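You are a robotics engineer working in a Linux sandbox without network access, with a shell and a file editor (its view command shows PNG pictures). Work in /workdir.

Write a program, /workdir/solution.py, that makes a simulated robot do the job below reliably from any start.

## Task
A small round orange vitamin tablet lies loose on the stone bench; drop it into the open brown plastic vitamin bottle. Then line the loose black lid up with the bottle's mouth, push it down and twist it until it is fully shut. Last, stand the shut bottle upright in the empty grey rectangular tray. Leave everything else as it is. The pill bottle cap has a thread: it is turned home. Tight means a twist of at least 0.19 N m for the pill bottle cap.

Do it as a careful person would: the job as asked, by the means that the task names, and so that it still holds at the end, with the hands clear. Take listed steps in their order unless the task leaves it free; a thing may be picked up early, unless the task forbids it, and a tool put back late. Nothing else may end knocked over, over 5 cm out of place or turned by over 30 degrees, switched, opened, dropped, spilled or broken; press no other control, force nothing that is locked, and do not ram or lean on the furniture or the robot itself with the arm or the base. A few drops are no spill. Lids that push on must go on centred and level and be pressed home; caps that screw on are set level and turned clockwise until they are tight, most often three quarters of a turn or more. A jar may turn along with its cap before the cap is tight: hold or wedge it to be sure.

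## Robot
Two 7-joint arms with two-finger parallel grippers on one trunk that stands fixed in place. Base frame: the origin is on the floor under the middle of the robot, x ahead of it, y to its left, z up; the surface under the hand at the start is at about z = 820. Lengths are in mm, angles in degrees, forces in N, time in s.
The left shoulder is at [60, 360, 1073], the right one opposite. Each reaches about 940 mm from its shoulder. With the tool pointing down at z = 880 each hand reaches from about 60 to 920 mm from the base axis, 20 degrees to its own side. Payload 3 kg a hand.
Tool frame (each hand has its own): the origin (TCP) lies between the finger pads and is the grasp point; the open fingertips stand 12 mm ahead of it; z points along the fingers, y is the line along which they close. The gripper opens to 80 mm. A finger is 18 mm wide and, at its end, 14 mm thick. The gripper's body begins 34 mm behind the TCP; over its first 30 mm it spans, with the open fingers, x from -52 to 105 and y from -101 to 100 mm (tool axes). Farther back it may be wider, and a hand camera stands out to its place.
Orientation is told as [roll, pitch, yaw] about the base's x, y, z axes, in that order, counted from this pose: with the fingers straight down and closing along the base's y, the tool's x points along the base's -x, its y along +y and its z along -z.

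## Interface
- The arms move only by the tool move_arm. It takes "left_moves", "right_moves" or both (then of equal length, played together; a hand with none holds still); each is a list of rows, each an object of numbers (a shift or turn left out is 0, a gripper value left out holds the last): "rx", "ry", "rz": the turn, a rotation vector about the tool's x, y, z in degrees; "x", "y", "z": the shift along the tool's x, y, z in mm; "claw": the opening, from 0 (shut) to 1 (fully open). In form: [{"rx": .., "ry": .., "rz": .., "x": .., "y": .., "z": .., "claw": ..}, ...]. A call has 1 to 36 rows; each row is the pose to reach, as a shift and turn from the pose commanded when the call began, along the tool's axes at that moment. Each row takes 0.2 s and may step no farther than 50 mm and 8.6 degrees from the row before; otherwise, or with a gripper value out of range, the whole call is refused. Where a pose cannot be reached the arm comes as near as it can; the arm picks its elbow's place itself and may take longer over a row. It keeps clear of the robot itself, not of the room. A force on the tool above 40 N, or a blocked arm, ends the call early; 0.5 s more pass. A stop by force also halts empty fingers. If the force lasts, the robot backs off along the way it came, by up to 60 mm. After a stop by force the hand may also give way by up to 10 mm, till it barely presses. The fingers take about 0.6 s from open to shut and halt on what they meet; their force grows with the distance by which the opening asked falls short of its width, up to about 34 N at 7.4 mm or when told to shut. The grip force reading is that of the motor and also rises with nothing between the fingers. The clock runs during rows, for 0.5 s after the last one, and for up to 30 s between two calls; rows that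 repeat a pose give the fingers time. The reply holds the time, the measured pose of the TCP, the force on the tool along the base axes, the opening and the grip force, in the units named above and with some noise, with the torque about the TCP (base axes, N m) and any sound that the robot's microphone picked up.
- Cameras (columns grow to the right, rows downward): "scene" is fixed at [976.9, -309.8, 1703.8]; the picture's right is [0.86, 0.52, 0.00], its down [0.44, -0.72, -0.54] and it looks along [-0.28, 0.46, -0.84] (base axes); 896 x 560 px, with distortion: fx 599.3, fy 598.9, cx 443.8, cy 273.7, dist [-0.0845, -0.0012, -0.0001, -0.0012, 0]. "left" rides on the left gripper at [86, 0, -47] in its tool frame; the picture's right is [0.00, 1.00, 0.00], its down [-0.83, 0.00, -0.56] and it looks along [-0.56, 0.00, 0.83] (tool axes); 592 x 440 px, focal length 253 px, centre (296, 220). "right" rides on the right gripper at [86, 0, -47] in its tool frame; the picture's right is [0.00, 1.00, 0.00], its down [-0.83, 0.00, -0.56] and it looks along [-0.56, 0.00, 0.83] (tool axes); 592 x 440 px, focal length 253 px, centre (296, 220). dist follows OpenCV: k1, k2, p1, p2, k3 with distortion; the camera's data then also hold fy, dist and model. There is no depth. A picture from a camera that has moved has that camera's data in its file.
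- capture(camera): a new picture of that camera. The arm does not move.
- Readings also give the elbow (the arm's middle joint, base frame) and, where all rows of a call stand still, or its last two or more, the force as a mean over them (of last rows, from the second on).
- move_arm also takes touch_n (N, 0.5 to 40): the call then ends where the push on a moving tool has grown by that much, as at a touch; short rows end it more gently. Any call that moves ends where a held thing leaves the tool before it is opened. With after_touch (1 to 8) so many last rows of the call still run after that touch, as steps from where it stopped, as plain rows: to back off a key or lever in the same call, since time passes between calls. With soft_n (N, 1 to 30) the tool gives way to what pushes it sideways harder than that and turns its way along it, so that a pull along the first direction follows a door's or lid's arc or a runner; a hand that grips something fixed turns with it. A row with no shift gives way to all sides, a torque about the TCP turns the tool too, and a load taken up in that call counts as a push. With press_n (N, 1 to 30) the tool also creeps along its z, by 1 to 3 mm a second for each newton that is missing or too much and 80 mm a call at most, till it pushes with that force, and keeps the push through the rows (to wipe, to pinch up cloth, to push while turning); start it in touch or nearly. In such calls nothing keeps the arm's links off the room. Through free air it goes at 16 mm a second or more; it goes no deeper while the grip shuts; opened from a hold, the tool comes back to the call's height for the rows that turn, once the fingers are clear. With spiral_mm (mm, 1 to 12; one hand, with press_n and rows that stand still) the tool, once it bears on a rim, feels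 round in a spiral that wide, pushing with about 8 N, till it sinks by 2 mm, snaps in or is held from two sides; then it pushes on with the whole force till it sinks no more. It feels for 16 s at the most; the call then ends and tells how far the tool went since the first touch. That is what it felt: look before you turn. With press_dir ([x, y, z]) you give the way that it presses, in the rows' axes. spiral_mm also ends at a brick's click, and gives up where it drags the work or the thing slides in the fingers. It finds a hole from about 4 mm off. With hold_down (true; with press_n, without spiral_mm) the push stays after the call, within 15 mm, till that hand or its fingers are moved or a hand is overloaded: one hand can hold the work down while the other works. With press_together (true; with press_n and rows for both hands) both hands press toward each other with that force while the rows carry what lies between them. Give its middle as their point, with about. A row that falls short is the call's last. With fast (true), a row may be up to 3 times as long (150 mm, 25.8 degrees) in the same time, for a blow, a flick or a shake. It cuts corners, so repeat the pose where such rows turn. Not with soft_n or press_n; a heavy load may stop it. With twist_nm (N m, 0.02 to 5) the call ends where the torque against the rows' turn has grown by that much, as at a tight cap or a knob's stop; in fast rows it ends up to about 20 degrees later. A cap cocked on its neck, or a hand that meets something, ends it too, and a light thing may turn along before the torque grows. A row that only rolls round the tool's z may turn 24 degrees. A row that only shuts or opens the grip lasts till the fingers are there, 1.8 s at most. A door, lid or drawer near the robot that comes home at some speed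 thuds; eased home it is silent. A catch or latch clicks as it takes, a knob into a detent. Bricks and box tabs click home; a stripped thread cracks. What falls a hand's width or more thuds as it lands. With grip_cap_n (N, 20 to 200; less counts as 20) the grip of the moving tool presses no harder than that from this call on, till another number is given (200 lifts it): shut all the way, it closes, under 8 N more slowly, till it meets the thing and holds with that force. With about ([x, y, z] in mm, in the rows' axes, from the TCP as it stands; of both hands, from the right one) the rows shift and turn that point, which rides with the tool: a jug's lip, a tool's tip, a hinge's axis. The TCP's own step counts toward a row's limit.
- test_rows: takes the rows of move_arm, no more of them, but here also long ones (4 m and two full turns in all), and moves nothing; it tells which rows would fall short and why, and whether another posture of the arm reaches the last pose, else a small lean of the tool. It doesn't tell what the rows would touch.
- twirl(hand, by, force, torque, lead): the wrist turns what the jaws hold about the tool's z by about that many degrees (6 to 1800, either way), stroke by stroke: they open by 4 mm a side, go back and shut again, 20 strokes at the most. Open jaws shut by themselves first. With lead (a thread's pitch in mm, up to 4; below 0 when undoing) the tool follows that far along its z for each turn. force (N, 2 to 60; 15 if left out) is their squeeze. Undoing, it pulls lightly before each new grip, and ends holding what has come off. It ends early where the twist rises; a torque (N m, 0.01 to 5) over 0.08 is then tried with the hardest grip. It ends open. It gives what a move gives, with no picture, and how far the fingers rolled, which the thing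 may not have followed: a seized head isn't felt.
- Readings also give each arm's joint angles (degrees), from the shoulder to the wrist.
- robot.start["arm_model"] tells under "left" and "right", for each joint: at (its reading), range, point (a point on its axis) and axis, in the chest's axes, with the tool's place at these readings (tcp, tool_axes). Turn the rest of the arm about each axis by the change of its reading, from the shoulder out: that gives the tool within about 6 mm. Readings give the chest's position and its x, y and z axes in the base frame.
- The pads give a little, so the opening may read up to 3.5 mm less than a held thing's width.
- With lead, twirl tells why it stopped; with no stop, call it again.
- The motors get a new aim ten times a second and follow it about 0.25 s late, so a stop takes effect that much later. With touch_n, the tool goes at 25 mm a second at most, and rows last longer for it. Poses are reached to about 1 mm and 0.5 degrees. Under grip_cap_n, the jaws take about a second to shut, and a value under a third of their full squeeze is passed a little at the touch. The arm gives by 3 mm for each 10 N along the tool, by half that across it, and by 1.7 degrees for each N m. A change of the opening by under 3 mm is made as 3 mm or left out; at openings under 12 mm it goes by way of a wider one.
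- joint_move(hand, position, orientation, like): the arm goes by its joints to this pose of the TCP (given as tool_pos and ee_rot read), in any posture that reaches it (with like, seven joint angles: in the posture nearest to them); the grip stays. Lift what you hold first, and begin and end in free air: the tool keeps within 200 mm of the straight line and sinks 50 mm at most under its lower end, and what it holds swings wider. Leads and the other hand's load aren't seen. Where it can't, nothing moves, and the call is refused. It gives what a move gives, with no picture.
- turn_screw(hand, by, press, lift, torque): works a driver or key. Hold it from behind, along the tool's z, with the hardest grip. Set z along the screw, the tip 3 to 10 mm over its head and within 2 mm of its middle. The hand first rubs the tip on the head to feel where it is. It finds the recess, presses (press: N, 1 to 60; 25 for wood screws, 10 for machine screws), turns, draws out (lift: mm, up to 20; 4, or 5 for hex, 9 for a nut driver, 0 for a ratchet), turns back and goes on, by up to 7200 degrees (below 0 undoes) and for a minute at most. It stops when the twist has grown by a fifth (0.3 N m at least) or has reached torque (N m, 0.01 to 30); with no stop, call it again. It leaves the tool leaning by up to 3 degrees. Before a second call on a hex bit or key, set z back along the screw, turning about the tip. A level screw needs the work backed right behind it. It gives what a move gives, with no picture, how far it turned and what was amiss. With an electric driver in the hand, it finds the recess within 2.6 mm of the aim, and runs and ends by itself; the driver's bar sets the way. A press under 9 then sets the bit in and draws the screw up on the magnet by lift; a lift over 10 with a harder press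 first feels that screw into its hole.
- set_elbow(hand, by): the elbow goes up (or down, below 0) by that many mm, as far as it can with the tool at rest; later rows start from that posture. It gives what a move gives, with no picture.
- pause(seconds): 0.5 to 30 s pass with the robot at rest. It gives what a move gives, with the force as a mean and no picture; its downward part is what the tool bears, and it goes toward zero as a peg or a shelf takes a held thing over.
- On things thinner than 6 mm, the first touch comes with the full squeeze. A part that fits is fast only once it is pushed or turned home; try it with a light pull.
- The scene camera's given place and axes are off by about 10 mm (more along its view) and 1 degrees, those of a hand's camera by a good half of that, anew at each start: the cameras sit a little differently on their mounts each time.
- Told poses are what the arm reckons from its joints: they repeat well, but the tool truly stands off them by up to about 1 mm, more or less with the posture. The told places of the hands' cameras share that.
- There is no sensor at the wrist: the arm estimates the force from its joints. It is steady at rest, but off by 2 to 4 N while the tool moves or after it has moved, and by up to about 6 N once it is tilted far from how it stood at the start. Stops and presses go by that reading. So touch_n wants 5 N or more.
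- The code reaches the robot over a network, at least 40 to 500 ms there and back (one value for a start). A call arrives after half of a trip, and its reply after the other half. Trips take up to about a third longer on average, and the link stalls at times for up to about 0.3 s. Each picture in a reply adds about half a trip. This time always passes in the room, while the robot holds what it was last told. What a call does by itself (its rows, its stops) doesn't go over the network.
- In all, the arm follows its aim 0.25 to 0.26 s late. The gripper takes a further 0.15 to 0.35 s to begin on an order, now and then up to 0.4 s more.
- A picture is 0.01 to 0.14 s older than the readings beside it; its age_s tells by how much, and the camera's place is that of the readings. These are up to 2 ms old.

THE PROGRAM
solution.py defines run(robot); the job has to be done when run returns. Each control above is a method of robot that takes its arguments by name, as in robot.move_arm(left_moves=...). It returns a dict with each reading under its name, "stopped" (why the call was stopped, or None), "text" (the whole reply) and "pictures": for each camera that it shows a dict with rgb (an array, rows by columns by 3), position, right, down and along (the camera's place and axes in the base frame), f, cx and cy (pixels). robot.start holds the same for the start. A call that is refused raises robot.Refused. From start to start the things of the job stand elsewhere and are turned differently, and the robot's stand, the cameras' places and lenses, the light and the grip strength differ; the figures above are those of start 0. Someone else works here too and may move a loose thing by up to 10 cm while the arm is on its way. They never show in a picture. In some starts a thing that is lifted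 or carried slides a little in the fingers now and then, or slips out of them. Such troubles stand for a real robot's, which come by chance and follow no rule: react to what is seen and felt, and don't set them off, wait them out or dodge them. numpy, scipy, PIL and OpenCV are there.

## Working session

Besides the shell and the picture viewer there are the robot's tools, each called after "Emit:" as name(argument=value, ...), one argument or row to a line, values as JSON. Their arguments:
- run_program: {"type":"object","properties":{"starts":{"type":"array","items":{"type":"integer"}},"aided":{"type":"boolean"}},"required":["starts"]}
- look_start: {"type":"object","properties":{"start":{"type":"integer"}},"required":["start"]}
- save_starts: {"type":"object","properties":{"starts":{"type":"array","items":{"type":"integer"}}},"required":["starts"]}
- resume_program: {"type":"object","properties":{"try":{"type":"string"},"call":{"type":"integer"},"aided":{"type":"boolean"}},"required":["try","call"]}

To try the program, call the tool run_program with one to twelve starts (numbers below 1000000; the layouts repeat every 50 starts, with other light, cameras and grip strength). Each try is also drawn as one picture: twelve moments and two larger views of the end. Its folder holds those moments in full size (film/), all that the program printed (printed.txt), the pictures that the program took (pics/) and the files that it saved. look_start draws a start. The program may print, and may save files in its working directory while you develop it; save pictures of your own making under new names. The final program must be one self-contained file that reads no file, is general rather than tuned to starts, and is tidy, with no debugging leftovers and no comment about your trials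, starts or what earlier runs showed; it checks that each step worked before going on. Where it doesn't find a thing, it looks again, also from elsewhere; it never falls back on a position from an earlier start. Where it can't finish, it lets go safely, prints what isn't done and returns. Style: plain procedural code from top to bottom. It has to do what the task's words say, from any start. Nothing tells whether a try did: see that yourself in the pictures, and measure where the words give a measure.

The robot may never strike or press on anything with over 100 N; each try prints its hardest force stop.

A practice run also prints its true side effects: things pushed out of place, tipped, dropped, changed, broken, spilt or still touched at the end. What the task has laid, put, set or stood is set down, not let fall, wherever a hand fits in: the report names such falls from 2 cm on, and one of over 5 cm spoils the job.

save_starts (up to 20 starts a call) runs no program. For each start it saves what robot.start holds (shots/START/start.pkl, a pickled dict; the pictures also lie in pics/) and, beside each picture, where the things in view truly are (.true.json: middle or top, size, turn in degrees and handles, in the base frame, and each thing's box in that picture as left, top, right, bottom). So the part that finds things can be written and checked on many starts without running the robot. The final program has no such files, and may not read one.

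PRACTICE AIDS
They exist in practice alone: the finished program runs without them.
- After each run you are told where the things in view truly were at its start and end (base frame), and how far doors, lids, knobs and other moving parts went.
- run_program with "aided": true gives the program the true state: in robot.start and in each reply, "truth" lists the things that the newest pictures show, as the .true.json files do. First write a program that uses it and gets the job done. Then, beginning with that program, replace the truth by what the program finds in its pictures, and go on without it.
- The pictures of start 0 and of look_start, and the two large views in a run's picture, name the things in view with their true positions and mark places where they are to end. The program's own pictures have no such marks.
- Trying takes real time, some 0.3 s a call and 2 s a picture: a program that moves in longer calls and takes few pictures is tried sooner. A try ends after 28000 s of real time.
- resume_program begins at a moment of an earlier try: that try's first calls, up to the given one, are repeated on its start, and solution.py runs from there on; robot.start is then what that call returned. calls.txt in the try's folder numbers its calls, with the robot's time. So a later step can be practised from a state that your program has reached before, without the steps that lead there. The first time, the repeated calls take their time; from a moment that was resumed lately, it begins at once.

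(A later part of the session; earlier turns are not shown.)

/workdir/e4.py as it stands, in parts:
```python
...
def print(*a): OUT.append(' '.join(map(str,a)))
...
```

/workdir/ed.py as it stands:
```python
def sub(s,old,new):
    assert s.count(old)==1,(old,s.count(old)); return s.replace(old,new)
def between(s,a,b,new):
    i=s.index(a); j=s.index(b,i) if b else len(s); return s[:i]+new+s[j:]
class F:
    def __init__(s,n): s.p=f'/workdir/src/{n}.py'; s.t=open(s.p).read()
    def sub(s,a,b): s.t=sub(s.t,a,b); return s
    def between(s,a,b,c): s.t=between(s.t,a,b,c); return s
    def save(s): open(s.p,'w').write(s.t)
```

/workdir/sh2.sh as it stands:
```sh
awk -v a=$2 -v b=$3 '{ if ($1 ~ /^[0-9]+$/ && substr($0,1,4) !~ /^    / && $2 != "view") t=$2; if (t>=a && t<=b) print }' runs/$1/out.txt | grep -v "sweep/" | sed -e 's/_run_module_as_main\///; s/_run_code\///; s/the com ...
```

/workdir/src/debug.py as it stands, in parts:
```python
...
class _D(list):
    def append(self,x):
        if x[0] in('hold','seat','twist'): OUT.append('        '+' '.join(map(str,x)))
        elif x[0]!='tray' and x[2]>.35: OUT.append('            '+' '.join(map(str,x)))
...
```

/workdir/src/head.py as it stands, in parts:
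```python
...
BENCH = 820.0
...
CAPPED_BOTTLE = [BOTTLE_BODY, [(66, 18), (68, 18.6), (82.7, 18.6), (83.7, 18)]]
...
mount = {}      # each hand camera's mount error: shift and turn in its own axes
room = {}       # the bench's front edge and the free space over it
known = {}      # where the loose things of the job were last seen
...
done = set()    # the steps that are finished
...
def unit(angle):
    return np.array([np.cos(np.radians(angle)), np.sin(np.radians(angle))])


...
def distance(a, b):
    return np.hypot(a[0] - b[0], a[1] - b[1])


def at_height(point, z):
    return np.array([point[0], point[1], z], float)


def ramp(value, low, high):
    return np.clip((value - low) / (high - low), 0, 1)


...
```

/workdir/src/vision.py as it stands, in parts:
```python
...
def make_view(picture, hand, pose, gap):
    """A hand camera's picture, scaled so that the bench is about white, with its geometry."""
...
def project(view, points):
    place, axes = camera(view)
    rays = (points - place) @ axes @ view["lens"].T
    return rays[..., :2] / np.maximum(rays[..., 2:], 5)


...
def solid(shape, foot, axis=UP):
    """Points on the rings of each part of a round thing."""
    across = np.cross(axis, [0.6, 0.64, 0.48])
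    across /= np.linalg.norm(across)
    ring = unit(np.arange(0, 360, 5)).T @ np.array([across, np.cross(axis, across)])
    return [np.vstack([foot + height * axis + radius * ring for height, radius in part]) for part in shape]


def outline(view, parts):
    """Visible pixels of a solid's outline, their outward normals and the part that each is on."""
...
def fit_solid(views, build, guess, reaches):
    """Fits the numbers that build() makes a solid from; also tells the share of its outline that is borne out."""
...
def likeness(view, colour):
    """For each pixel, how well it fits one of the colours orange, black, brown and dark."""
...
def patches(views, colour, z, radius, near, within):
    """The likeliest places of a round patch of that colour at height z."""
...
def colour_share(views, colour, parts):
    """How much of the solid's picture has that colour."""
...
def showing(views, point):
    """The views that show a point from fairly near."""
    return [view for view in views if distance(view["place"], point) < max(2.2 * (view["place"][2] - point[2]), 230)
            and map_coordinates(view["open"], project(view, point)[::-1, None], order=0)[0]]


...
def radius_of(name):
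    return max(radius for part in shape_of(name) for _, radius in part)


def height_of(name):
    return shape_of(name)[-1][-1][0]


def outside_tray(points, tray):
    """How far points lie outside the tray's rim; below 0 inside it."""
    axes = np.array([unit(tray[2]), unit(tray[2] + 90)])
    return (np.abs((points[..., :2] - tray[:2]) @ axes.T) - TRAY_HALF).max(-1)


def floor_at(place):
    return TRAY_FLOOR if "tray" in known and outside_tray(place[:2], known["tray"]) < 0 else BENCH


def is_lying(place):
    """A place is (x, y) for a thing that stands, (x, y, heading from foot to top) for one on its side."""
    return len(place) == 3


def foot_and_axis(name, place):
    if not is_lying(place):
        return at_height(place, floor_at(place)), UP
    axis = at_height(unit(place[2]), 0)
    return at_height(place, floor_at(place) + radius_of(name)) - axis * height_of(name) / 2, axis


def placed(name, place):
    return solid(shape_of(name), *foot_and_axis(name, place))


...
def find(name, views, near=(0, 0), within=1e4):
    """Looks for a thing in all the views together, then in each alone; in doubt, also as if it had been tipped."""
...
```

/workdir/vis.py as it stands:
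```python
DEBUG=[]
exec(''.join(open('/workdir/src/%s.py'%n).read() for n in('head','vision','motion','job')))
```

View /workdir/runs/029_start110/film.png

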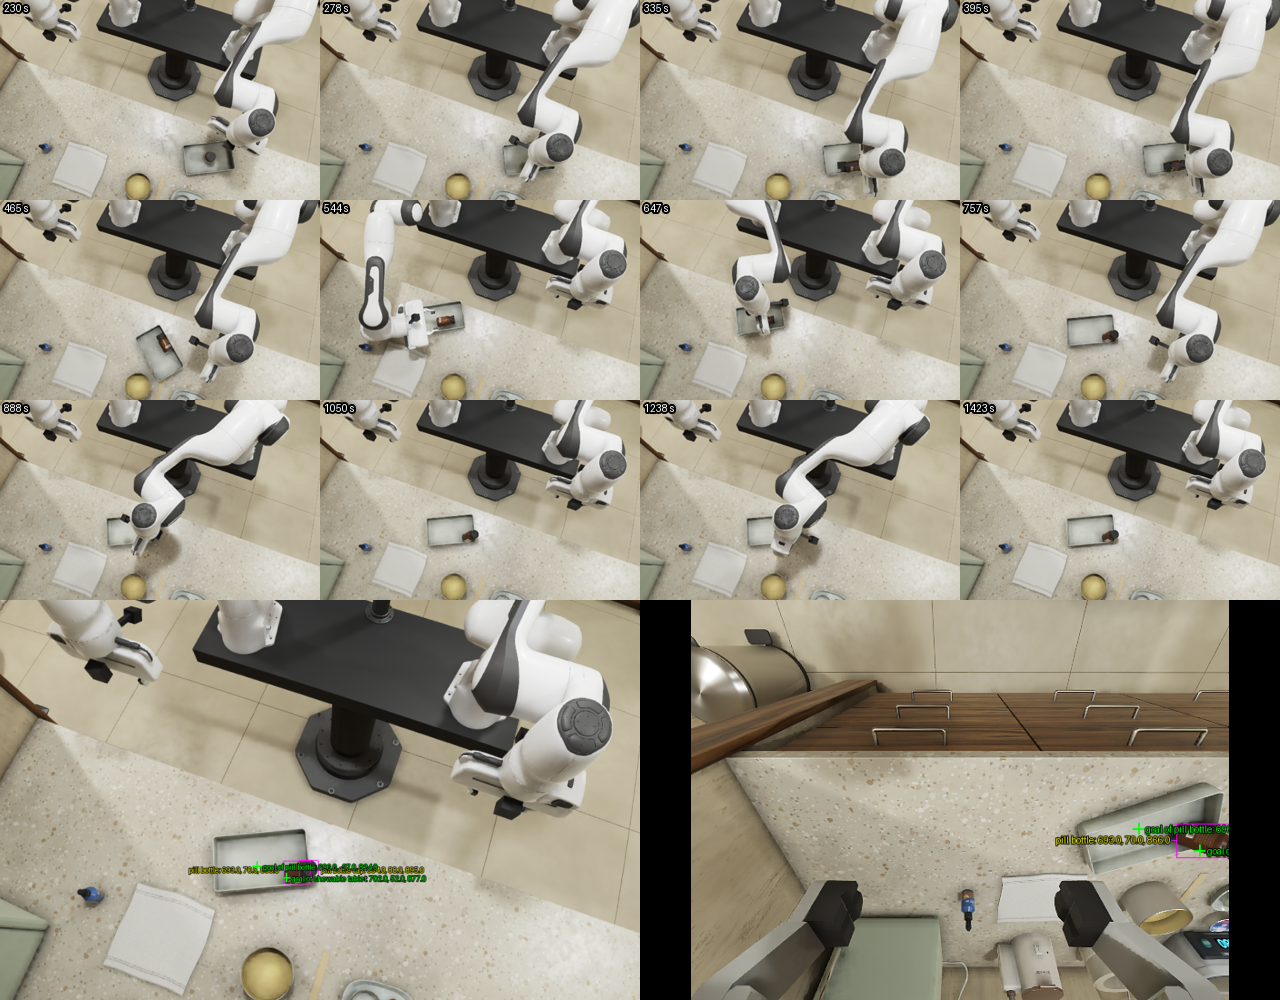

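```bash
cd /workdir && cat crop.py t13.py; python3 crop.py v/a.png 029_start110:10:713,389,846,120 029_start110:11:713,389,846,120 029_start110:14:713,389,846,160 029_start110:0:713,389,846,90 029_start110:1:713,389,846,90 029_start110:2:713,389,846,90
```

```text
"""usage: crop.py out run:view[:x,y,z] ...  -> montage of crops (around point, or whole)"""
import sys,pickle
from vis import *
import vis
out=[]
for a in sys.argv[2:]:
    p=a.split(':'); L=pickle.load(open(f'runs/{p[0]}/log.pkl','rb')); mount.update(L['mount'])
    v=L['views'][int(p[1])]; img=v['pic']['rgb']
    if len(p)>2:
        view=make_view(v['pic'],v['hand'],v['pose'],v['gap']); pt=np.array([float(t) for t in p[2].split(',')])
        c=project(view,pt[:3]); r=int(253*(pt[3] if len(pt)>3 else 40)/np.linalg.norm(pt[:3]-view['place']))+2
        img=cv2.resize(cv2.getRectSubPix(img,(2*r,2*r),tuple(map(float,c))),(300,300),interpolation=cv2.INTER_CUBIC)
        img=(255*(img/255.)**0.55).astype(np.uint8)
    else: img=cv2.resize(img,(404,300))
    img=img.copy(); cv2.putText(img,p[0][-7:]+':'+p[1],(3,14),0,0.45,(255,255,0),1); out.append(img)
rows=[];cur=[]
for im in out:
    if sum(c.shape[1] for c in cur)+im.shape[1]>1220: rows.append(cur);cur=[]
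    cur.append(im)
rows.append(cur)
M=np.vstack([np.pad(np.hstack(r),((0,0),(0,1220-sum(c.shape[1] for c in r)),(0,0))) for r in rows])
cv2.imwrite(sys.argv[1],M[...,::-1])
import pickle,sys
from vis import *
import vis
np.set_printoptions(precision=1,suppress=True)
for a in sys.argv[1:]:
    r,i,name=a.split(':')
    L=pickle.load(open(f'runs/{r}/log.pkl','rb')); mount.update(L['mount']); room.update(L['room']); v=L['views'][int(i)]
    known.clear(); known.update(v['known']); done.clear(); done.update(v['done'])
    view=make_view(v['pic'],v['hand'],v['pose'],v['gap']); DEBUG.clear()
    print(a,known[name],'->',find(name,[view],known[name],140),[d[1:4] for d in DEBUG if d[2]>.3][:6])
```

View /workdir/v/a.png

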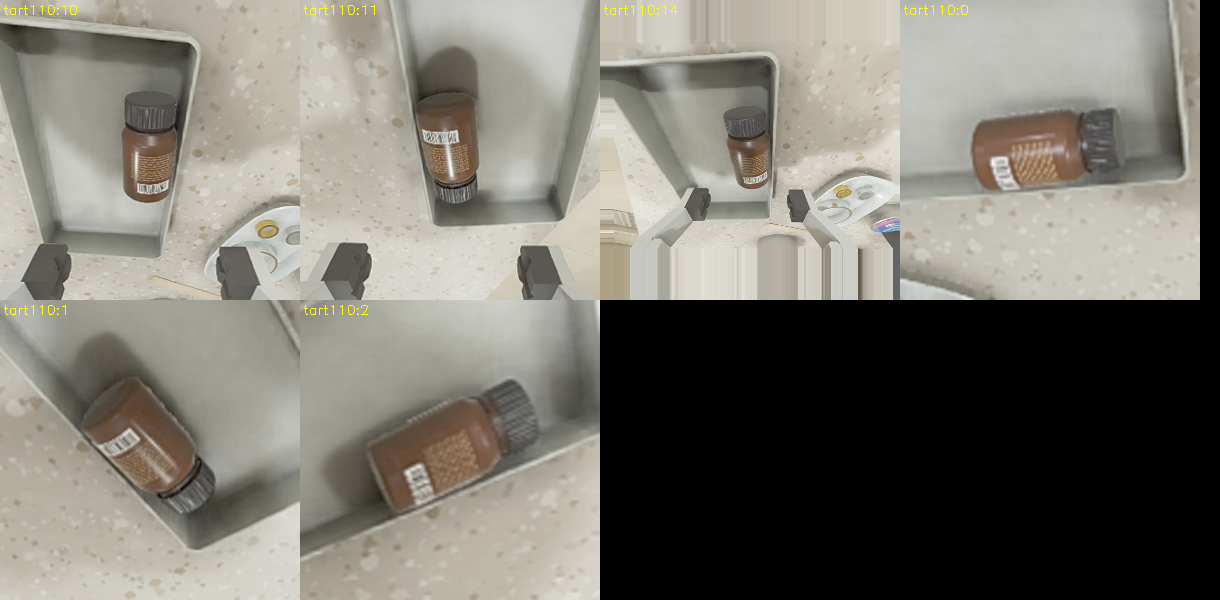

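```bash
cd /workdir && cat vis.py; cat > t15.py <<'E'
import pickle,sys
from vis import *
np.set_printoptions(precision=1,suppress=True)
L=pickle.load(open('runs/029_start110/log.pkl','rb')); mount.update(L['mount']); room.update(L['room'])
known.update(L['views'][10]['known']); done.update(L['views'][10]['done'])
V={i:make_view(*(L['views'][i][k] for k in('pic','hand','pose','gap'))) for i in (0,1,2,10,11,14)}
def b(n):
    ax=np.array([*(unit(n[2])*np.cos(np.radians(n[4]))),np.sin(np.radians(n[4]))]); return solid(CAPPED_BOTTLE,np.array([n[0],n[1],n[3]])-41.85*ax,ax)
n,s=fit_solid(list(V.values()),b,[713,389,115.5,846,0],(8,6,3)); print(n,s)
out=[]
for i in (10,11,14,0):
    v=V[i]; img=cv2.resize(L['views'][i]['pic']['rgb'],None,fx=4,fy=4,interpolation=cv2.INTER_CUBIC); img=(255*(img/255.)**.6).astype(np.uint8)
    for nn,c in ((n,(0,255,0)),([713,389,115.5,846,0],(255,0,0))):
        for r in outline(v,b(nn))[0]: cv2.circle(img,(int(r[0]*4+1.5),int(r[1]*4+1.5)),1,c,-1)
    c=project(v,np.array([713,389,846.]))*4
    out.append(cv2.getRectSubPix(img,(600,600),tuple(map(float,c))))
cv2.imwrite('v/a.png',np.vstack([np.hstack(out[:2]),np.hstack(out[2:])])[...,::-1])
E
python3 t15.py
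```

```text
DEBUG=[]
exec(''.join(open('/workdir/src/%s.py'%n).read() for n in('head','vision','motion','job')))
[712.4 388.9 119.4 845.   -0.5] 0.543010752688172
```

View /workdir/v/a.png

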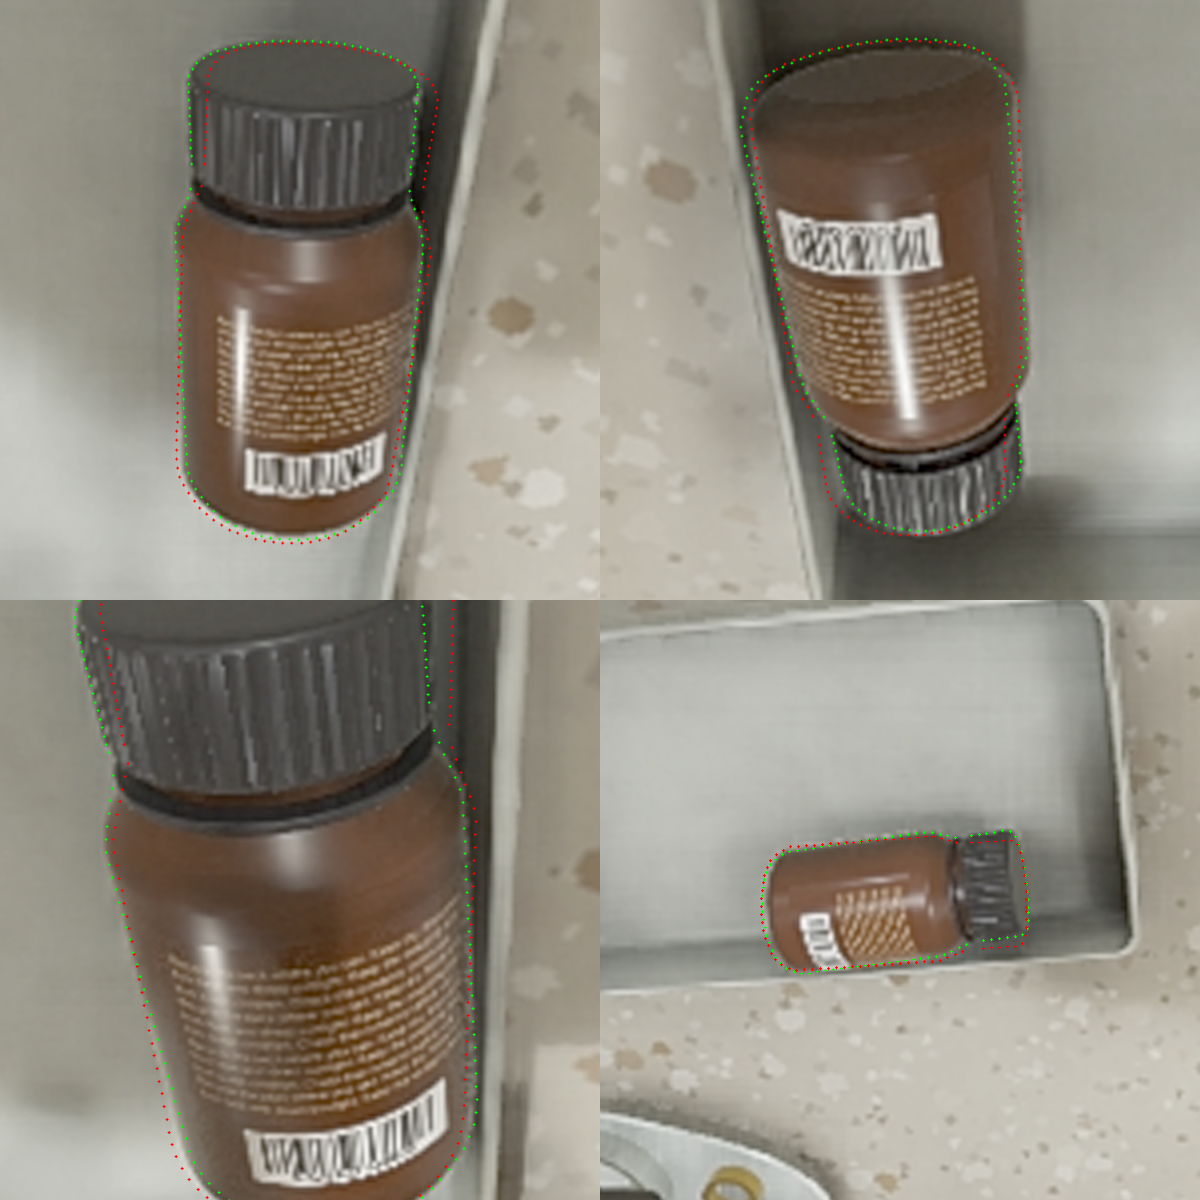

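```bash
cd /workdir && cp -r src src_bak3 && sh sh2.sh 029_start110 430 830 150 | grep -v "park/\|^            bottle" | head -150
```

```text
 83  430.5 close_on/grasp/set_jaws l [707.2, 397.9, 845.8] [-61.  24.] w44.5 g18.5 q[-29  35  24 111  18  29 -87] 
 84  432.2 stand_in_tray/tip_up l [707.4, 398.1, 886.9] [-61.  24.] w44.5 g19.1 q[-30  30  25 112  19  33 -85] 
 85  436.6 stand_in_tray/tip_up l [693.2, 138.3, 887.6] [51.  0.] w44.5 g18.1 q[ 31  34 -14  99  10  48  64] 
 86  439.2 stand_in_tray/tip_up l [693.2, 138.6, 888.3] [ 51. -61.] w44.5 g18.6 q[ 2 58  6 64 43 98 48] 
 87  440.6 tip_up/set_down/carry l [693.3, 137.7, 881.5] [ 51. -60.] w44.6 g18.8 q[ 2 58  6 64 43 96 47] 
 88  442.5 tip_up/set_down/carry l [692.4, 138.0, 874.6] [ 51. -61.] w44.6 g18.7 q[ 2 59  6 64 43 96 47] ["stopped in row 5 (left hand): the force on 
 89  444.1 set_down/let_go/set_jaws l [692.6, 138.1, 874.2] [ 51. -61.] w54.6 g0.0 q[ 2 59  6 63 43 97 47] 
 90  445.6 tip_up/set_down/let_go l [692.6, 138.1, 870.4] [ 51. -61.] w54.6 g0.0 q[ 2 60  6 63 43 97 47] 
 91  447.2 set_down/let_go/set_jaws l [692.6, 138.1, 870.4] [ 51. -61.] w63.5 g0.2 q[ 2 60  6 63 43 97 47] 
 92  448.9 set_down/withdraw/back_off l [731.3, 186.2, 903.1] [ 51. -61.] w63.5 g0.1 q[ -2  71   7  39  42 109  53] 
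 93  450.3 tip_up/set_down/withdraw l [723.3, 187.8, 964.3] [ 51. -61.] w63.5 g0.1 q[ -3  61   7  48  42 110  55] 
 94  453.4 tip_up/set_down/withdraw l [722.9, 187.2, 1009.9] [26.  0.] w63.5 g0.0 q[20 27 -6 90  3 63 38] 
 95  456.2 stand_in_tray/look_into_tray/travel l [619.4, 349.7, 1039.1] [-1. -0.] w79.5 g0.1 q[ 10   4  -9 119   0  58   0] 
 96 view 28 left
        find tray in 1 -> None
>>> Setback: the tray is not where it was
 99 view 29 left
101 view 30 left
103 view 31 left
105 view 32 left
107 view 33 left
110 view 34 right
112 view 35 right
114 view 36 right
116 view 37 right
118 view 38 right
        find tray in 10 -> [742. 132.  51.]
        find bottle in 10 -> [696.2 138.2 228.7]
119  504.3 tip_up/home_in/travel r [684.9, 125.1, 1000.1] [49.  4.] w64.0 g0.0 q[32 51 10 53 -8 73 -8] 
120  505.6 tip_up/home_in/travel r [684.9, 125.0, 958.1] [49.  4.] w64.0 g0.1 q[32 52 10 57 -8 67 -8] 
121 view 39 right
        find bottle in 1 -> [695.4 139.7 231.3]
122  509.9 tip_up/home_in/travel r [686.5, 128.9, 903.2] [49.  4.] w64.0 g0.1 q[32 56 10 58 -8 63 -8] 
123 view 40 right
        find bottle in 1 -> [695.2 139.8 231.7]
124  516.3 stand_in_tray/tip_up/close_on r [688.2, 132.1, 846.0] [49.  4.] w64.0 g0.0 q[33 62  9 56 -8 59 -8] 
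125  522.2 close_on/grasp/set_jaws r [688.0, 132.2, 845.9] [48.  4.] w44.5 g18.2 q[33 62  9 56 -8 59 -7] 
126  524.0 stand_in_tray/tip_up r [688.4, 132.1, 888.2] [49.  4.] w44.6 g17.9 q[33 59 10 56 -8 62 -8] 
127  527.8 stand_in_tray/tip_up r [659.0, -33.8, 886.5] [-56.  -0.] w44.6 g17.6 q[ 39  36 -12  96   9  49  79] 
128  531.7 stand_in_tray/tip_up r [658.0, -32.7, 888.3] [-57. -81.] w41.3 g16.1 q[ 1 61 16 70 57 94 50] 
129  533.0 tip_up/set_down/carry r [657.8, -34.1, 882.2] [-57. -81.] w41.3 g16.4 q[ 1 62 16 70 56 94 50] 
130  534.8 tip_up/set_down/carry r [658.6, -33.4, 879.2] [-57. -80.] w41.3 g15.8 q[ 1 62 16 70 56 93 49] ["stopped in row 5 (right hand): the force on
131  536.8 set_down/let_go/set_jaws r [658.4, -33.5, 877.3] [-57. -80.] w51.4 g0.0 q[ 1 62 16 70 56 93 49] 
132  538.4 tip_up/set_down/let_go r [658.8, -32.7, 874.9] [-57. -79.] w51.4 g0.0 q[ 2 62 16 70 56 92 49] 
133  540.7 set_down/let_go/set_jaws r [658.8, -32.7, 875.0] [-57. -79.] w64.3 g0.1 q[ 2 62 16 70 56 92 49] 
134  542.5 set_down/withdraw/back_off r [695.8, -91.4, 884.1] [-57. -80.] w64.3 g0.0 q[ -2  68  15  58  54 101  53] 
135  543.9 tip_up/set_down/withdraw r [696.7, -91.3, 944.2] [-57. -80.] w64.3 g0.0 q[ -3  61  16  62  55 102  56] 
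136  547.8 tip_up/set_down/withdraw r [696.4, -91.6, 1010.3] [-32.  -0.] w64.3 g0.0 q[25 28 -3 88  2 64 54] 
138  553.3 stand_in_tray/look_into_tray/travel l [676.0, 154.6, 1039.4] [-18.  -0.] w79.5 g0.1 q[19 19 -1 98  0 64  0] 
139 view 41 left
        find tray in 1 -> [724.   2.  33.]
141  560.1 pick/home_in/travel r [658.7, -35.7, 1000.0] [29.  0.] w64.0 g0.1 q[28 27  0 92  0 61  0] 
142 view 42 right
        find bottle in 1 -> [663.2 -62.5 296.5]
143  566.1 tip_up/home_in/travel r [668.3, -71.5, 1000.5] [116.   0.] w64.0 g0.1 q[ 17  26  10  94  -5  61 -88] 
144  567.4 tip_up/home_in/travel r [667.4, -71.0, 957.8] [117.   0.] w64.0 g0.0 q[ 17  28  10  96  -6  56 -88] 
145 view 43 right
        find bottle in 1 -> [662.1 -62.6 480.3]
148  579.9 tip_up/home_in/travel l [659.2, -53.9, 1000.5] [-60.   0.] w63.5 g0.1 q[ 30  36   6  77  -4  67 -23] 
149  581.3 tip_up/home_in/travel l [656.4, -53.2, 958.8] [-59.  -0.] w63.5 g0.1 q[ 30  38   6  79  -4  63 -23] 
150 view 44 left
        find bottle in 1 -> [663.6 -63.3 481.1]
151  585.7 tip_up/home_in/travel l [658.5, -54.7, 903.3] [-60.  -0.] w63.5 g0.1 q[ 30  42   6  81  -5  57 -23] 
152 view 45 left
        find bottle in 1 -> [663.8 -63.1 481.3]
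153  591.6 stand_in_tray/tip_up/close_on l [651.3, -42.2, 878.9] [-60.  24.] w63.5 g0.0 q[ 18  37  17 105   7  18 -36] 
154  593.5 stand_in_tray/tip_up/close_on l [655.0, -46.4, 868.8] [-59.  24.] w63.4 g0.0 q[ 20  38  15 104   6  17 -35] ["stopped in row 4 (left hand):
>>> Setback: the fingers met something before they reached the bottle
155  595.0 free_hands/withdraw/back_off l [644.4, -30.4, 908.1] [-59.  24.] w63.5 g0.0 q[ 16  32  18 108   8  21 -36] 
156  596.4 free_hands/withdraw l [644.7, -30.3, 968.8] [-60.  24.] w63.5 g0.1 q[ 16  26  18 108   8  26 -35] 
160 view 46 left
162 view 47 left
164 view 48 left
166 view 49 left
168 view 50 left
171 view 51 right
173 view 52 right
175 view 53 right
177 view 54 right
179 view 55 right
        find tray in 10 -> [658. -96. 120.]
        find bottle in 10 -> [664.3 -64.1 122.9]
180  646.9 tip_up/home_in/travel r [659.0, -55.3, 1000.6] [-57.  -0.] w64.0 g0.1 q[26 25  1 94  0 61 84] 
181  648.2 tip_up/home_in/travel r [658.7, -55.4, 957.6] [-57.  -0.] w64.0 g0.1 q[26 28  1 97 -1 55 84] 
182 view 56 right
        find bottle in 1 -> [664.6 -64.5 122.1]
183  653.0 tip_up/home_in/travel r [659.1, -55.8, 903.4] [-57.  -0.] w64.0 g0.0 q[26 32  1 98 -1 49 84] 
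184 view 57 right
        find bottle in 1 -> [664.4 -64.2 122.1]
185  658.9 stand_in_tray/tip_up/roll_clear r [679.0, -66.8, 892.0] [-57.  -0.] w2.2 g0.2 q[25 36  0 94  0 50 82] 
186  661.9 stand_in_tray/tip_up/roll_clear r [679.9, -66.8, 878.9] [-57.   0.] w2.2 g0.1 q[25 37  0 95  0 48 82] ["stopped in row 10 (right hand): the
187  663.0 stand_in_tray/tip_up/roll_clear r [680.2, -66.7, 878.6] [-57.   0.] w2.2 g0.1 q[25 37  0 95  0 48 83] 
188  666.4 stand_in_tray/tip_up/roll_clear r [643.3, -90.1, 879.0] [-57.   0.] w2.1 g0.1 q[ 24  30   0 106   0  44  82] 
189  668.2 stand_in_tray/tip_up/roll_clear r [642.4, -90.7, 891.5] [-57.   0.] w2.2 g0.1 q[ 24  28   0 106   0  45  82] 
192  676.0 tip_up/home_in/travel l [658.8, -55.0, 999.1] [-58.   0.] w63.5 g0.0 q[ 23  38  17  76 -11  68 -18] 
193  677.4 tip_up/home_in/travel l [659.5, -56.0, 958.4] [-58.   0.] w63.5 g0.0 q[ 23  40  16  78 -12  64 -17] 
194 view 58 left
        find bottle in 1 -> [646.6 -77.5 298.5]
197  689.4 tip_up/home_in/travel r [650.8, -87.1, 998.5] [119.  -0.] w64.0 g0.1 q[ 29  22  -5 100   2  58 -95] 
198  690.7 tip_up/home_in/travel r [651.5, -86.3, 958.7] [118.  -0.] w64.0 g0.0 q[ 28  24  -4 102   2  54 -95] 
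199 view 59 right
        find bottle in 1 -> [644.7 -75.9 481.5]
200  694.8 tip_up/home_in/travel r [651.5, -86.1, 999.9] [118.  -0.] w64.0 g0.1 q[ 28  22  -4 100   2  59 -95] 
201  700.3 tip_up/home_in/travel r [639.0, -67.4, 1000.3] [-58.  -0.] w64.0 g0.1 q[ 50  23 -26 101  12  59  78] 
202  701.6 tip_up/home_in/travel r [639.8, -67.7, 957.0] [-58.  -0.] w64.0 g0.0 q[ 51  27 -27 102  15  55  76] 
203 view 60 right
        find bottle in 1 -> [645.5 -76.7 481.9]
204  705.8 tip_up/home_in/travel r [640.2, -67.8, 904.0] [-59.   0.] w64.0 g0.1 q[ 50  31 -25 104  17  49  75] 
205 view 61 right
        find bottle in 1 -> [645.7 -76.7 481.7]
206  710.1 stand_in_tray/tip_up/close_on r [633.1, -56.2, 878.5] [-58.  24.] w64.0 g0.0 q[ 66  38 -37 105  -3  44  96] 
207  712.4 stand_in_tray/tip_up/close_on r [639.9, -68.2, 846.0] [-59.  24.] w64.0 g0.0 q[ 63  42 -36 105  -2  41  95] 
208  715.0 close_on/grasp/set_jaws r [639.8, -68.2, 846.1] [-59.  24.] w41.4 g16.9 q[ 63  42 -36 105  -2  41  95] 
209  716.7 stand_in_tray/tip_up r [640.0, -67.8, 887.6] [-59.  24.] w41.4 g16.8 q[ 65  37 -37 105  -3  45  94] 
210  719.2 stand_in_tray/tip_up r [693.7, 71.9, 890.0] [-66.   0.] w41.4 g17.2 q[ 47  54 -20  65  18  64  92] 
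211  721.8 stand_in_tray/tip_up r [693.2, 71.2, 886.8] [-66. -61.] w41.3 g16.8 q[18 58  6 65 59 74 60] 
212  722.9 tip_up/set_down/carry r [692.7, 72.4, 881.3] [-66. -61.] w41.3 g17.1 q[18 59  6 65 59 74 60] 
213  724.4 tip_up/set_down/carry r [693.2, 71.5, 880.8] [-66. -61.] w41.3 g17.1 q[18 59  6 64 59 74 60] ["stopped in row 4 (right hand): the force on 
214  725.9 set_down/let_go/set_jaws r [693.1, 71.5, 880.8] [-66. -61.] w51.4 g0.1 q[18 59  6 65 59 73 60] 
215  727.5 tip_up/set_down/let_go r [692.5, 71.4, 876.3] [-66. -61.] w51.4 g0.1 q[18 60  6 65 59 74 60] 
216  729.0 set_down/let_go/set_jaws r [692.4, 71.6, 875.1] [-66. -61.] w64.3 g0.0 q[18 60  6 65 59 74 60] 
217  730.8 set_down/withdraw/back_off r [718.3, 15.2, 909.6] [-66. -61.] w64.3 g0.1 q[14 58  5 63 57 80 61] 
218  732.1 tip_up/set_down/withdraw r [717.5, 15.5, 969.7] [-66. -61.] w64.3 g0.1 q[13 52  6 65 57 81 64] 
219  735.3 tip_up/set_down/withdraw r [717.4, 15.3, 1010.1] [-41.  -0.] w64.3 g0.1 q[ 38  44 -14  63  10  74  66] 
221  742.7 stand_in_tray/look_into_tray/travel l [602.5, -54.4, 1039.4] [-37.   0.] w79.5 g0.1 q[22 26 20 88 -9 67  5] 
222 view 62 left
        find tray in 1 -> [694.  -28.  115.5]
223  745.3 pick/home_in/travel l [693.6, 71.0, 1000.9] [-28.   0.] w63.5 g0.0 q[13 30 14 87 -8 63  1] 
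224  746.5 pick/home_in/travel l [693.8, 69.8, 997.8] [-28.  -0.] w63.5 g0.1 q[13 31 14 87 -8 64  1] 
225 view 63 left
        find bottle in 1 -> None
>>> Setback: the bottle is not where it was
228 view 64 left
230 view 65 left
232 view 66 left
234 view 67 left
236 view 68 left
239 view 69 right
241 view 70 right
243 view 71 right
245 view 72 right
247 view 73 right
        find tray in 10 -> [694.  -28.  115.5]
        find bottle in 10 -> [699.9  82.1 268.2]
248  799.2 tip_up/home_in/travel r [700.6, 70.7, 999.3] [88.  0.] w64.0 g0.0 q[ 37  49  -6  56   4  76 -56] 
249  800.6 tip_up/home_in/travel r [699.8, 72.5, 958.9] [88.  0.] w64.0 g0.0 q[ 37  50  -5  60   4  71 -56] 
250 view 74 right
        find bottle in 1 -> [691.6  78.9 287. ]
251  806.1 tip_up/home_in/travel r [694.6, 68.8, 957.2] [107.   0.] w64.0 g0.1 q[ 35  48  -2  63   2  69 -74] 
252 view 75 right
```

```bash
cd /workdir && cat runs/02[056]_*/out.txt | grep "grasp/set_jaws" | awk '{for(i=1;i<=NF;i++) if ($i ~ /^w[0-9]/) print substr($3,1,8), substr($i,2,length($i)-1)}' | awk '{printf "%s %.0f\n",$1,$2*2}' | sort | uniq -c | awk '{print $1,$2,$3/2}' | tr '\n' ';'
python3 - <<'E'
from ed import F
f=F('vision')
f.sub('''    """A place is (x, y) for a thing that stands, (x, y, heading from foot to top) for one on its side."""
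    return len(place) == 3
''','''    """A place is (x, y); a fallen thing's also has its heading from foot to top, and its rise if it leans."""
    return len(place) > 2
''')
f.sub('''    axis = at_height(unit(place[2]), 0)
    return at_height(place, floor_at(place) + radius_of(name)) - axis * height_of(name) / 2, axis
''','''    level, rise = unit(sum(place[3:]))
    axis = at_height(level * unit(place[2]), rise)
    middle = at_height(place, floor_at(place) + abs(level) * radius_of(name) + abs(rise) * height_of(name) / 2)
    return middle - axis * height_of(name) / 2, axis
''')
f.between('def find_round(','def along_rim','''def fallen_guesses(name, place, near):
    """The ways that a thing may lie at a place; near the tray's rim the bottle may lean on it."""
    leans = name == "bottle" and "tray" in known and abs(outside_tray(place, known["tray"])) < 50
    return [np.array([*place, heading + sum(near[2:3]), *rise]) for heading in range(0, 360, 45)
            for rise in ([], [40], [-40])[:3 if leans else 1]]


def looks_right(name, views, place, strictness=1):
    """Whether the thing's colour is at that place, and the black cap of a fallen bottle at the proper end."""
    colour, least = COLOURS[name]
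    if name == "bottle" and "cap on" in done:
        least = 0.07
        if is_lying(place):
            foot, axis = foot_and_axis(name, place)
            back = 19 * np.cross(axis, at_height(unit(place[2] + 90), 0))
            low, high = (colour_share(views, colour, solid([[(0, 6)]], foot + along * axis + back)) for along in (8, 76))
            if low <= high:
                return False
    return colour_share(views, colour, placed(name, place)) > strictness * least


def find_round(name, views, near, within, lying):
    """By how much the best fit of the tablet, the cap or the bottle passes muster, and its place or None."""
    z = BENCH + (radius_of(name) if lying else min(height_of(name) - 2, 55))
    reaches = (16, 12, 6, 3) if lying else (12, 6, 3) if name == "bottle" else (6, 3)
    places = [np.array(near[:2], float)] + patches(views, COLOURS[name][0], z, radius_of(name), near, within)
    if name == "bottle":
        places += patches(views, "dark", z if lying else MOUTH, 17, near, within)
    margin, best = 0, None
    for place in places:
        some = showing(views, at_height(place, z))
        for guess in fallen_guesses(name, place, near) if lying else [place]:
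            if not some or not looks_right(name, some, guess, 0.5):
                continue
            found, share = fit_solid(some, lambda numbers: placed(name, numbers), guess, reaches)
            DEBUG.append((name, found.round(1), round(share, 2), looks_right(name, some, found), len(some)))
            share += 0.15 * (distance(found, near) < 4) - 0.05 * len(found[3:]) - LEAST_SHARE[name]
            if share > margin and looks_right(name, some, found):
                margin, best = share, found
    return margin, best


''').save()
F('head').sub('''MOUTH = BENCH + 80
''','''COLOURS = {"tablet": ("orange", 0.35), "cap": ("black", 0.5), "bottle": ("brown", 0.2)}  # and their least share
LEAST_SHARE = {"tablet": 0.75, "cap": 0.7, "bottle": 0.42}  # of an outline, borne out by edges in the pictures
MOUTH = BENCH + 80
''').save()
E
cat > t16.py <<'E'
import pickle,sys,time
from vis import *
np.set_printoptions(precision=1,suppress=True)
L=pickle.load(open(f'runs/{sys.argv[1]}/log.pkl','rb')); mount.update(L['mount']); room.update(L['room'])
mk=lambda i: make_view(*(L['views'][i][k] for k in('pic','hand','pose','gap')))
for a in sys.argv[2:]:
    t=time.process_time(); DEBUG.clear()
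    if '+' in a:
        i=int(a[:-1]); v=L['views'][i+10]; known.clear(); known['tray']=v['known']['tray']; done.clear(); done.update(v['done'])
        p=find('bottle',[mk(j) for j in range(i,i+10)])
    else:
        v=L['views'][int(a)]; known.clear(); known.update(v['known']); done.clear(); done.update(v['done'])
        p=find('bottle',[mk(int(a))],known['bottle'],140)
    if p is not None and len(p)>2: p[2]%=360
    print(a,p,sorted([d[2] for d in DEBUG if d[3]])[-3:],len(DEBUG),round(time.process_time()-t,1))
E
python3 t16.py 029_start110 0+ 10 11 12 13 14 15 16 17 18 20 21 39 40 42 43 44 58 63 64+ 74 75 76
```

```text
9 close_on 17;14 close_on 17.5;27 close_on 18;2 close_on 18.5;8 close_on 36;31 close_on 36.5;3 close_on 37;12 close_on 41;20 close_on 41.5;24 close_on 42;33 close_on 42.5;1 close_on 43;5 tighten_ 36;11 tighten_ 36.5;7 tighten_ 41;13 tighten_ 41.5;9 tighten_ 42;1 tighten_ 42.5;7 twist_ho 36;26 twist_ho 36.5;1 twist_ho 37;0+ [707.6 386.7 126.4] [np.float64(0.53), np.float64(0.53), np.float64(0.56)] 54 8.0
10 [714.9 391.1 111.3] [np.float64(0.39), np.float64(0.49), np.float64(0.52)] 28 3.3
11 [711.8 390.6 118.2  27.7] [np.float64(0.4), np.float64(0.41), np.float64(0.51)] 48 4.8
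12 [714.7 390.8 111.9] [np.float64(0.41), np.float64(0.51), np.float64(0.53)] 26 3.0
13 [714.2 391.6 111.6] [np.float64(0.44), np.float64(0.44), np.float64(0.57)] 38 4.0
14 [712.7 389.3 119.3] [np.float64(0.34), np.float64(0.34), np.float64(0.64)] 35 4.0
15 [712.6 389.5 119.8] [np.float64(0.37), np.float64(0.52), np.float64(0.58)] 27 3.2
16 [712.2 389.5 119. ] [np.float64(0.37), np.float64(0.45), np.float64(0.57)] 33 3.6
17 [712.4 389.5 120.2] [np.float64(0.35), np.float64(0.61), np.float64(0.61)] 27 3.0
18 [712.5 389.6 120.7] [np.float64(0.38), np.float64(0.41), np.float64(0.43)] 32 3.5
20 [712.3 389.2 119.4] [np.float64(0.35), np.float64(0.59), np.float64(0.61)] 25 2.9
21 [715.5 391.1 111.7] [np.float64(0.26), np.float64(0.3), np.float64(0.41)] 25 3.0
39 [695.4 139.7 231.3] [np.float64(0.46), np.float64(0.58), np.float64(0.69)] 35 3.4
40 [695.2 139.8 231.7] [np.float64(0.32), np.float64(0.32), np.float64(0.66)] 26 2.8
42 None [np.float64(0.34), np.float64(0.35), np.float64(0.36)] 36 3.6
43 [662.1 -62.6 120.3] [np.float64(0.32), np.float64(0.32), np.float64(0.65)] 41 4.0
44 [663.6 -63.3 121.1] [np.float64(0.46), np.float64(0.78), np.float64(0.8)] 31 3.2
58 None [np.float64(0.26), np.float64(0.27), np.float64(0.28)] 22 2.4
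63 [699.4  78.3 337.7 -55.3] [np.float64(0.39), np.float64(0.4), np.float64(0.55)] 13 1.7
64+ [690.   68.7 107.5  50.5] [np.float64(0.24), np.float64(0.28), np.float64(0.53)] 34 7.8
74 [691.3  74.8 115.5  27.4] [np.float64(0.44), np.float64(0.46), np.float64(0.54)] 47 4.6
75 [692.9  80.8 109.3] [np.float64(0.38), np.float64(0.39), np.float64(0.39)] 57 5.5
76 None [np.float64(0.27), np.float64(0.37), np.float64(0.43)] 58 5.3
```

```bash
cd /workdir && grep -l "tip_up/home_in" runs/*/out.txt | tr '\n' ' '; cat > t17.py <<'E'
import pickle,sys
from vis import *
L=pickle.load(open('runs/029_start110/log.pkl','rb')); mount.update(L['mount']); room.update(L['room'])
out=[]
for i in (11,42,58,63,74,76):
    v=make_view(*(L['views'][i][k] for k in('pic','hand','pose','gap')))
    r,g,b=cv2.split(cv2.GaussianBlur(v['rgb'],(0,0),.8))
    w=ramp((r-g)/(r+g),0.06,0.16)
    c=project(v,at_height(L['views'][i]['known']['bottle'],846))
    ims=[L['views'][i]['pic']['rgb'],(np.dstack([w,likeness(v,'black'),likeness(v,'brown')])*255).astype(np.uint8)]
    out.append(np.hstack([cv2.getRectSubPix(m,(300,300),tuple(map(float,c))) for m in ims]))
cv2.imwrite('v/a.png',np.vstack([np.hstack(out[k:k+2]) for k in (0,2,4)])[...,::-1])
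E
python3 t17.py
```

```text
runs/029_start110/out.txt 
```

View /workdir/v/a.png

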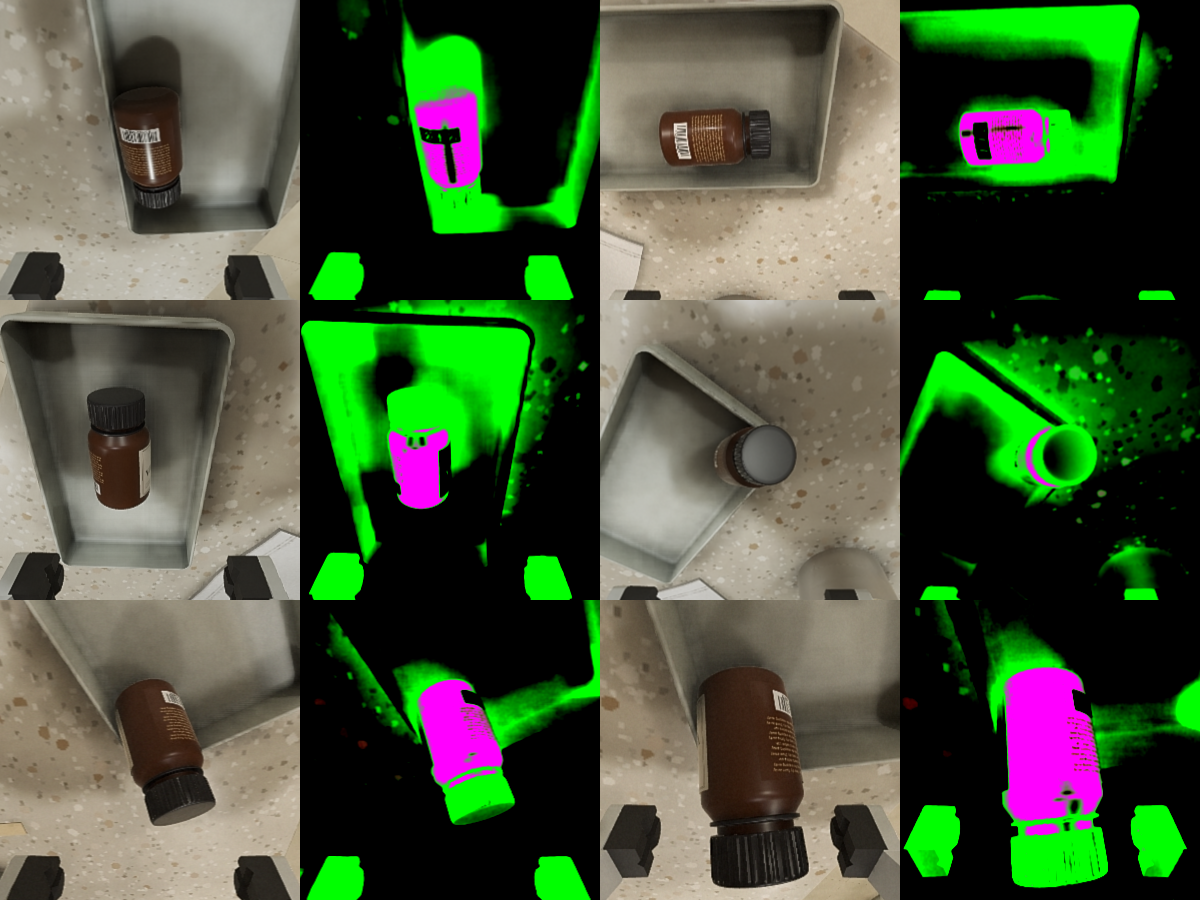

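```bash
cd /workdir && python3 - <<'E'
from ed import F
f=F('vision')
f.sub('''"rgb": rgb, "lens": lens,''','''"rgb": rgb, "level": rgb[..., 2], "lens": lens,''')
f.sub('''level = map_coordinates(view["rgb"][..., 2], [probes''','''level = map_coordinates(view["level"], [probes''')
f.sub('''        places += patches(views, "dark", z if lying else MOUTH, 17, near, within)
''','''        places += patches(views, "dark", z if lying else MOUTH, 17, near, within)
    if name == "bottle" and lying:
        # Beside a fallen bottle the shadows are as dark as it is, but not brown.
        views = [{**view, "level": view["level"] - 0.6 * likeness(view, "brown")} for view in views]
''').save()
E
python3 t16.py 029_start110 0+ 10 11 12 13 14 15 16 17 18 20 21 39 40 42 43 44 58 63 64+ 74 75 76
```

```text
0+ [714.3 392.8 107.9] [np.float64(0.5), np.float64(0.51), np.float64(0.51)] 54 10.0
10 [712.9 389.7 120.9] [np.float64(0.46), np.float64(0.62), np.float64(0.62)] 28 4.2
11 [712.5 390.4 117.9  23. ] [np.float64(0.42), np.float64(0.48), np.float64(0.5)] 48 6.1
12 [714.7 390.6 111.8] [np.float64(0.49), np.float64(0.49), np.float64(0.5)] 26 4.1
13 [714.  391.9 111.3] [np.float64(0.44), np.float64(0.44), np.float64(0.46)] 38 5.3
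14 [715.1 390.4 111.4] [np.float64(0.35), np.float64(0.37), np.float64(0.44)] 38 5.4
15 [714.3 391.6 112.2] [np.float64(0.46), np.float64(0.46), np.float64(0.61)] 27 4.2
16 [714.  391.6 111.5] [np.float64(0.45), np.float64(0.46), np.float64(0.47)] 37 5.1
17 [712.8 389.7 120.8] [np.float64(0.48), np.float64(0.49), np.float64(0.63)] 27 4.2
18 [712.6 389.7 120.1] [np.float64(0.43), np.float64(0.47), np.float64(0.55)] 27 4.2
20 [712.9 389.6 120.6] [np.float64(0.44), np.float64(0.52), np.float64(0.59)] 25 4.1
21 [712.1 389.4 118.9] [np.float64(0.4), np.float64(0.59), np.float64(0.59)] 21 3.9
39 [695.1 139.8 230.2] [np.float64(0.36), np.float64(0.52), np.float64(0.58)] 35 4.5
40 [695.1 139.8 231.6] [np.float64(0.33), np.float64(0.33), np.float64(0.63)] 26 3.8
42 None [np.float64(0.33), np.float64(0.33), np.float64(0.35)] 36 4.7
43 [661.7 -62.7 119.7] [np.float64(0.37), np.float64(0.38), np.float64(0.46)] 45 5.8
44 [663.5 -63.4 120.9] [np.float64(0.31), np.float64(0.37), np.float64(0.61)] 31 4.4
58 None [np.float64(0.29), np.float64(0.31), np.float64(0.31)] 22 3.3
63 [700.4  78.1 338.  -54.5] [np.float64(0.26), np.float64(0.46), np.float64(0.55)] 13 2.6
64+ [695.8  80.4  88.4  13.9] [np.float64(0.57), np.float64(0.57), np.float64(0.65)] 71 15.0
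74 [691.3  75.  116.2  26.9] [np.float64(0.49), np.float64(0.49), np.float64(0.51)] 47 5.6
75 [683.7  97.6 102.9   4.7] [np.float64(0.39), np.float64(0.45), np.float64(0.48)] 57 7.2
76 [685.6  80.1 123.5] [np.float64(0.41), np.float64(0.41), np.float64(0.44)] 58 6.7
```

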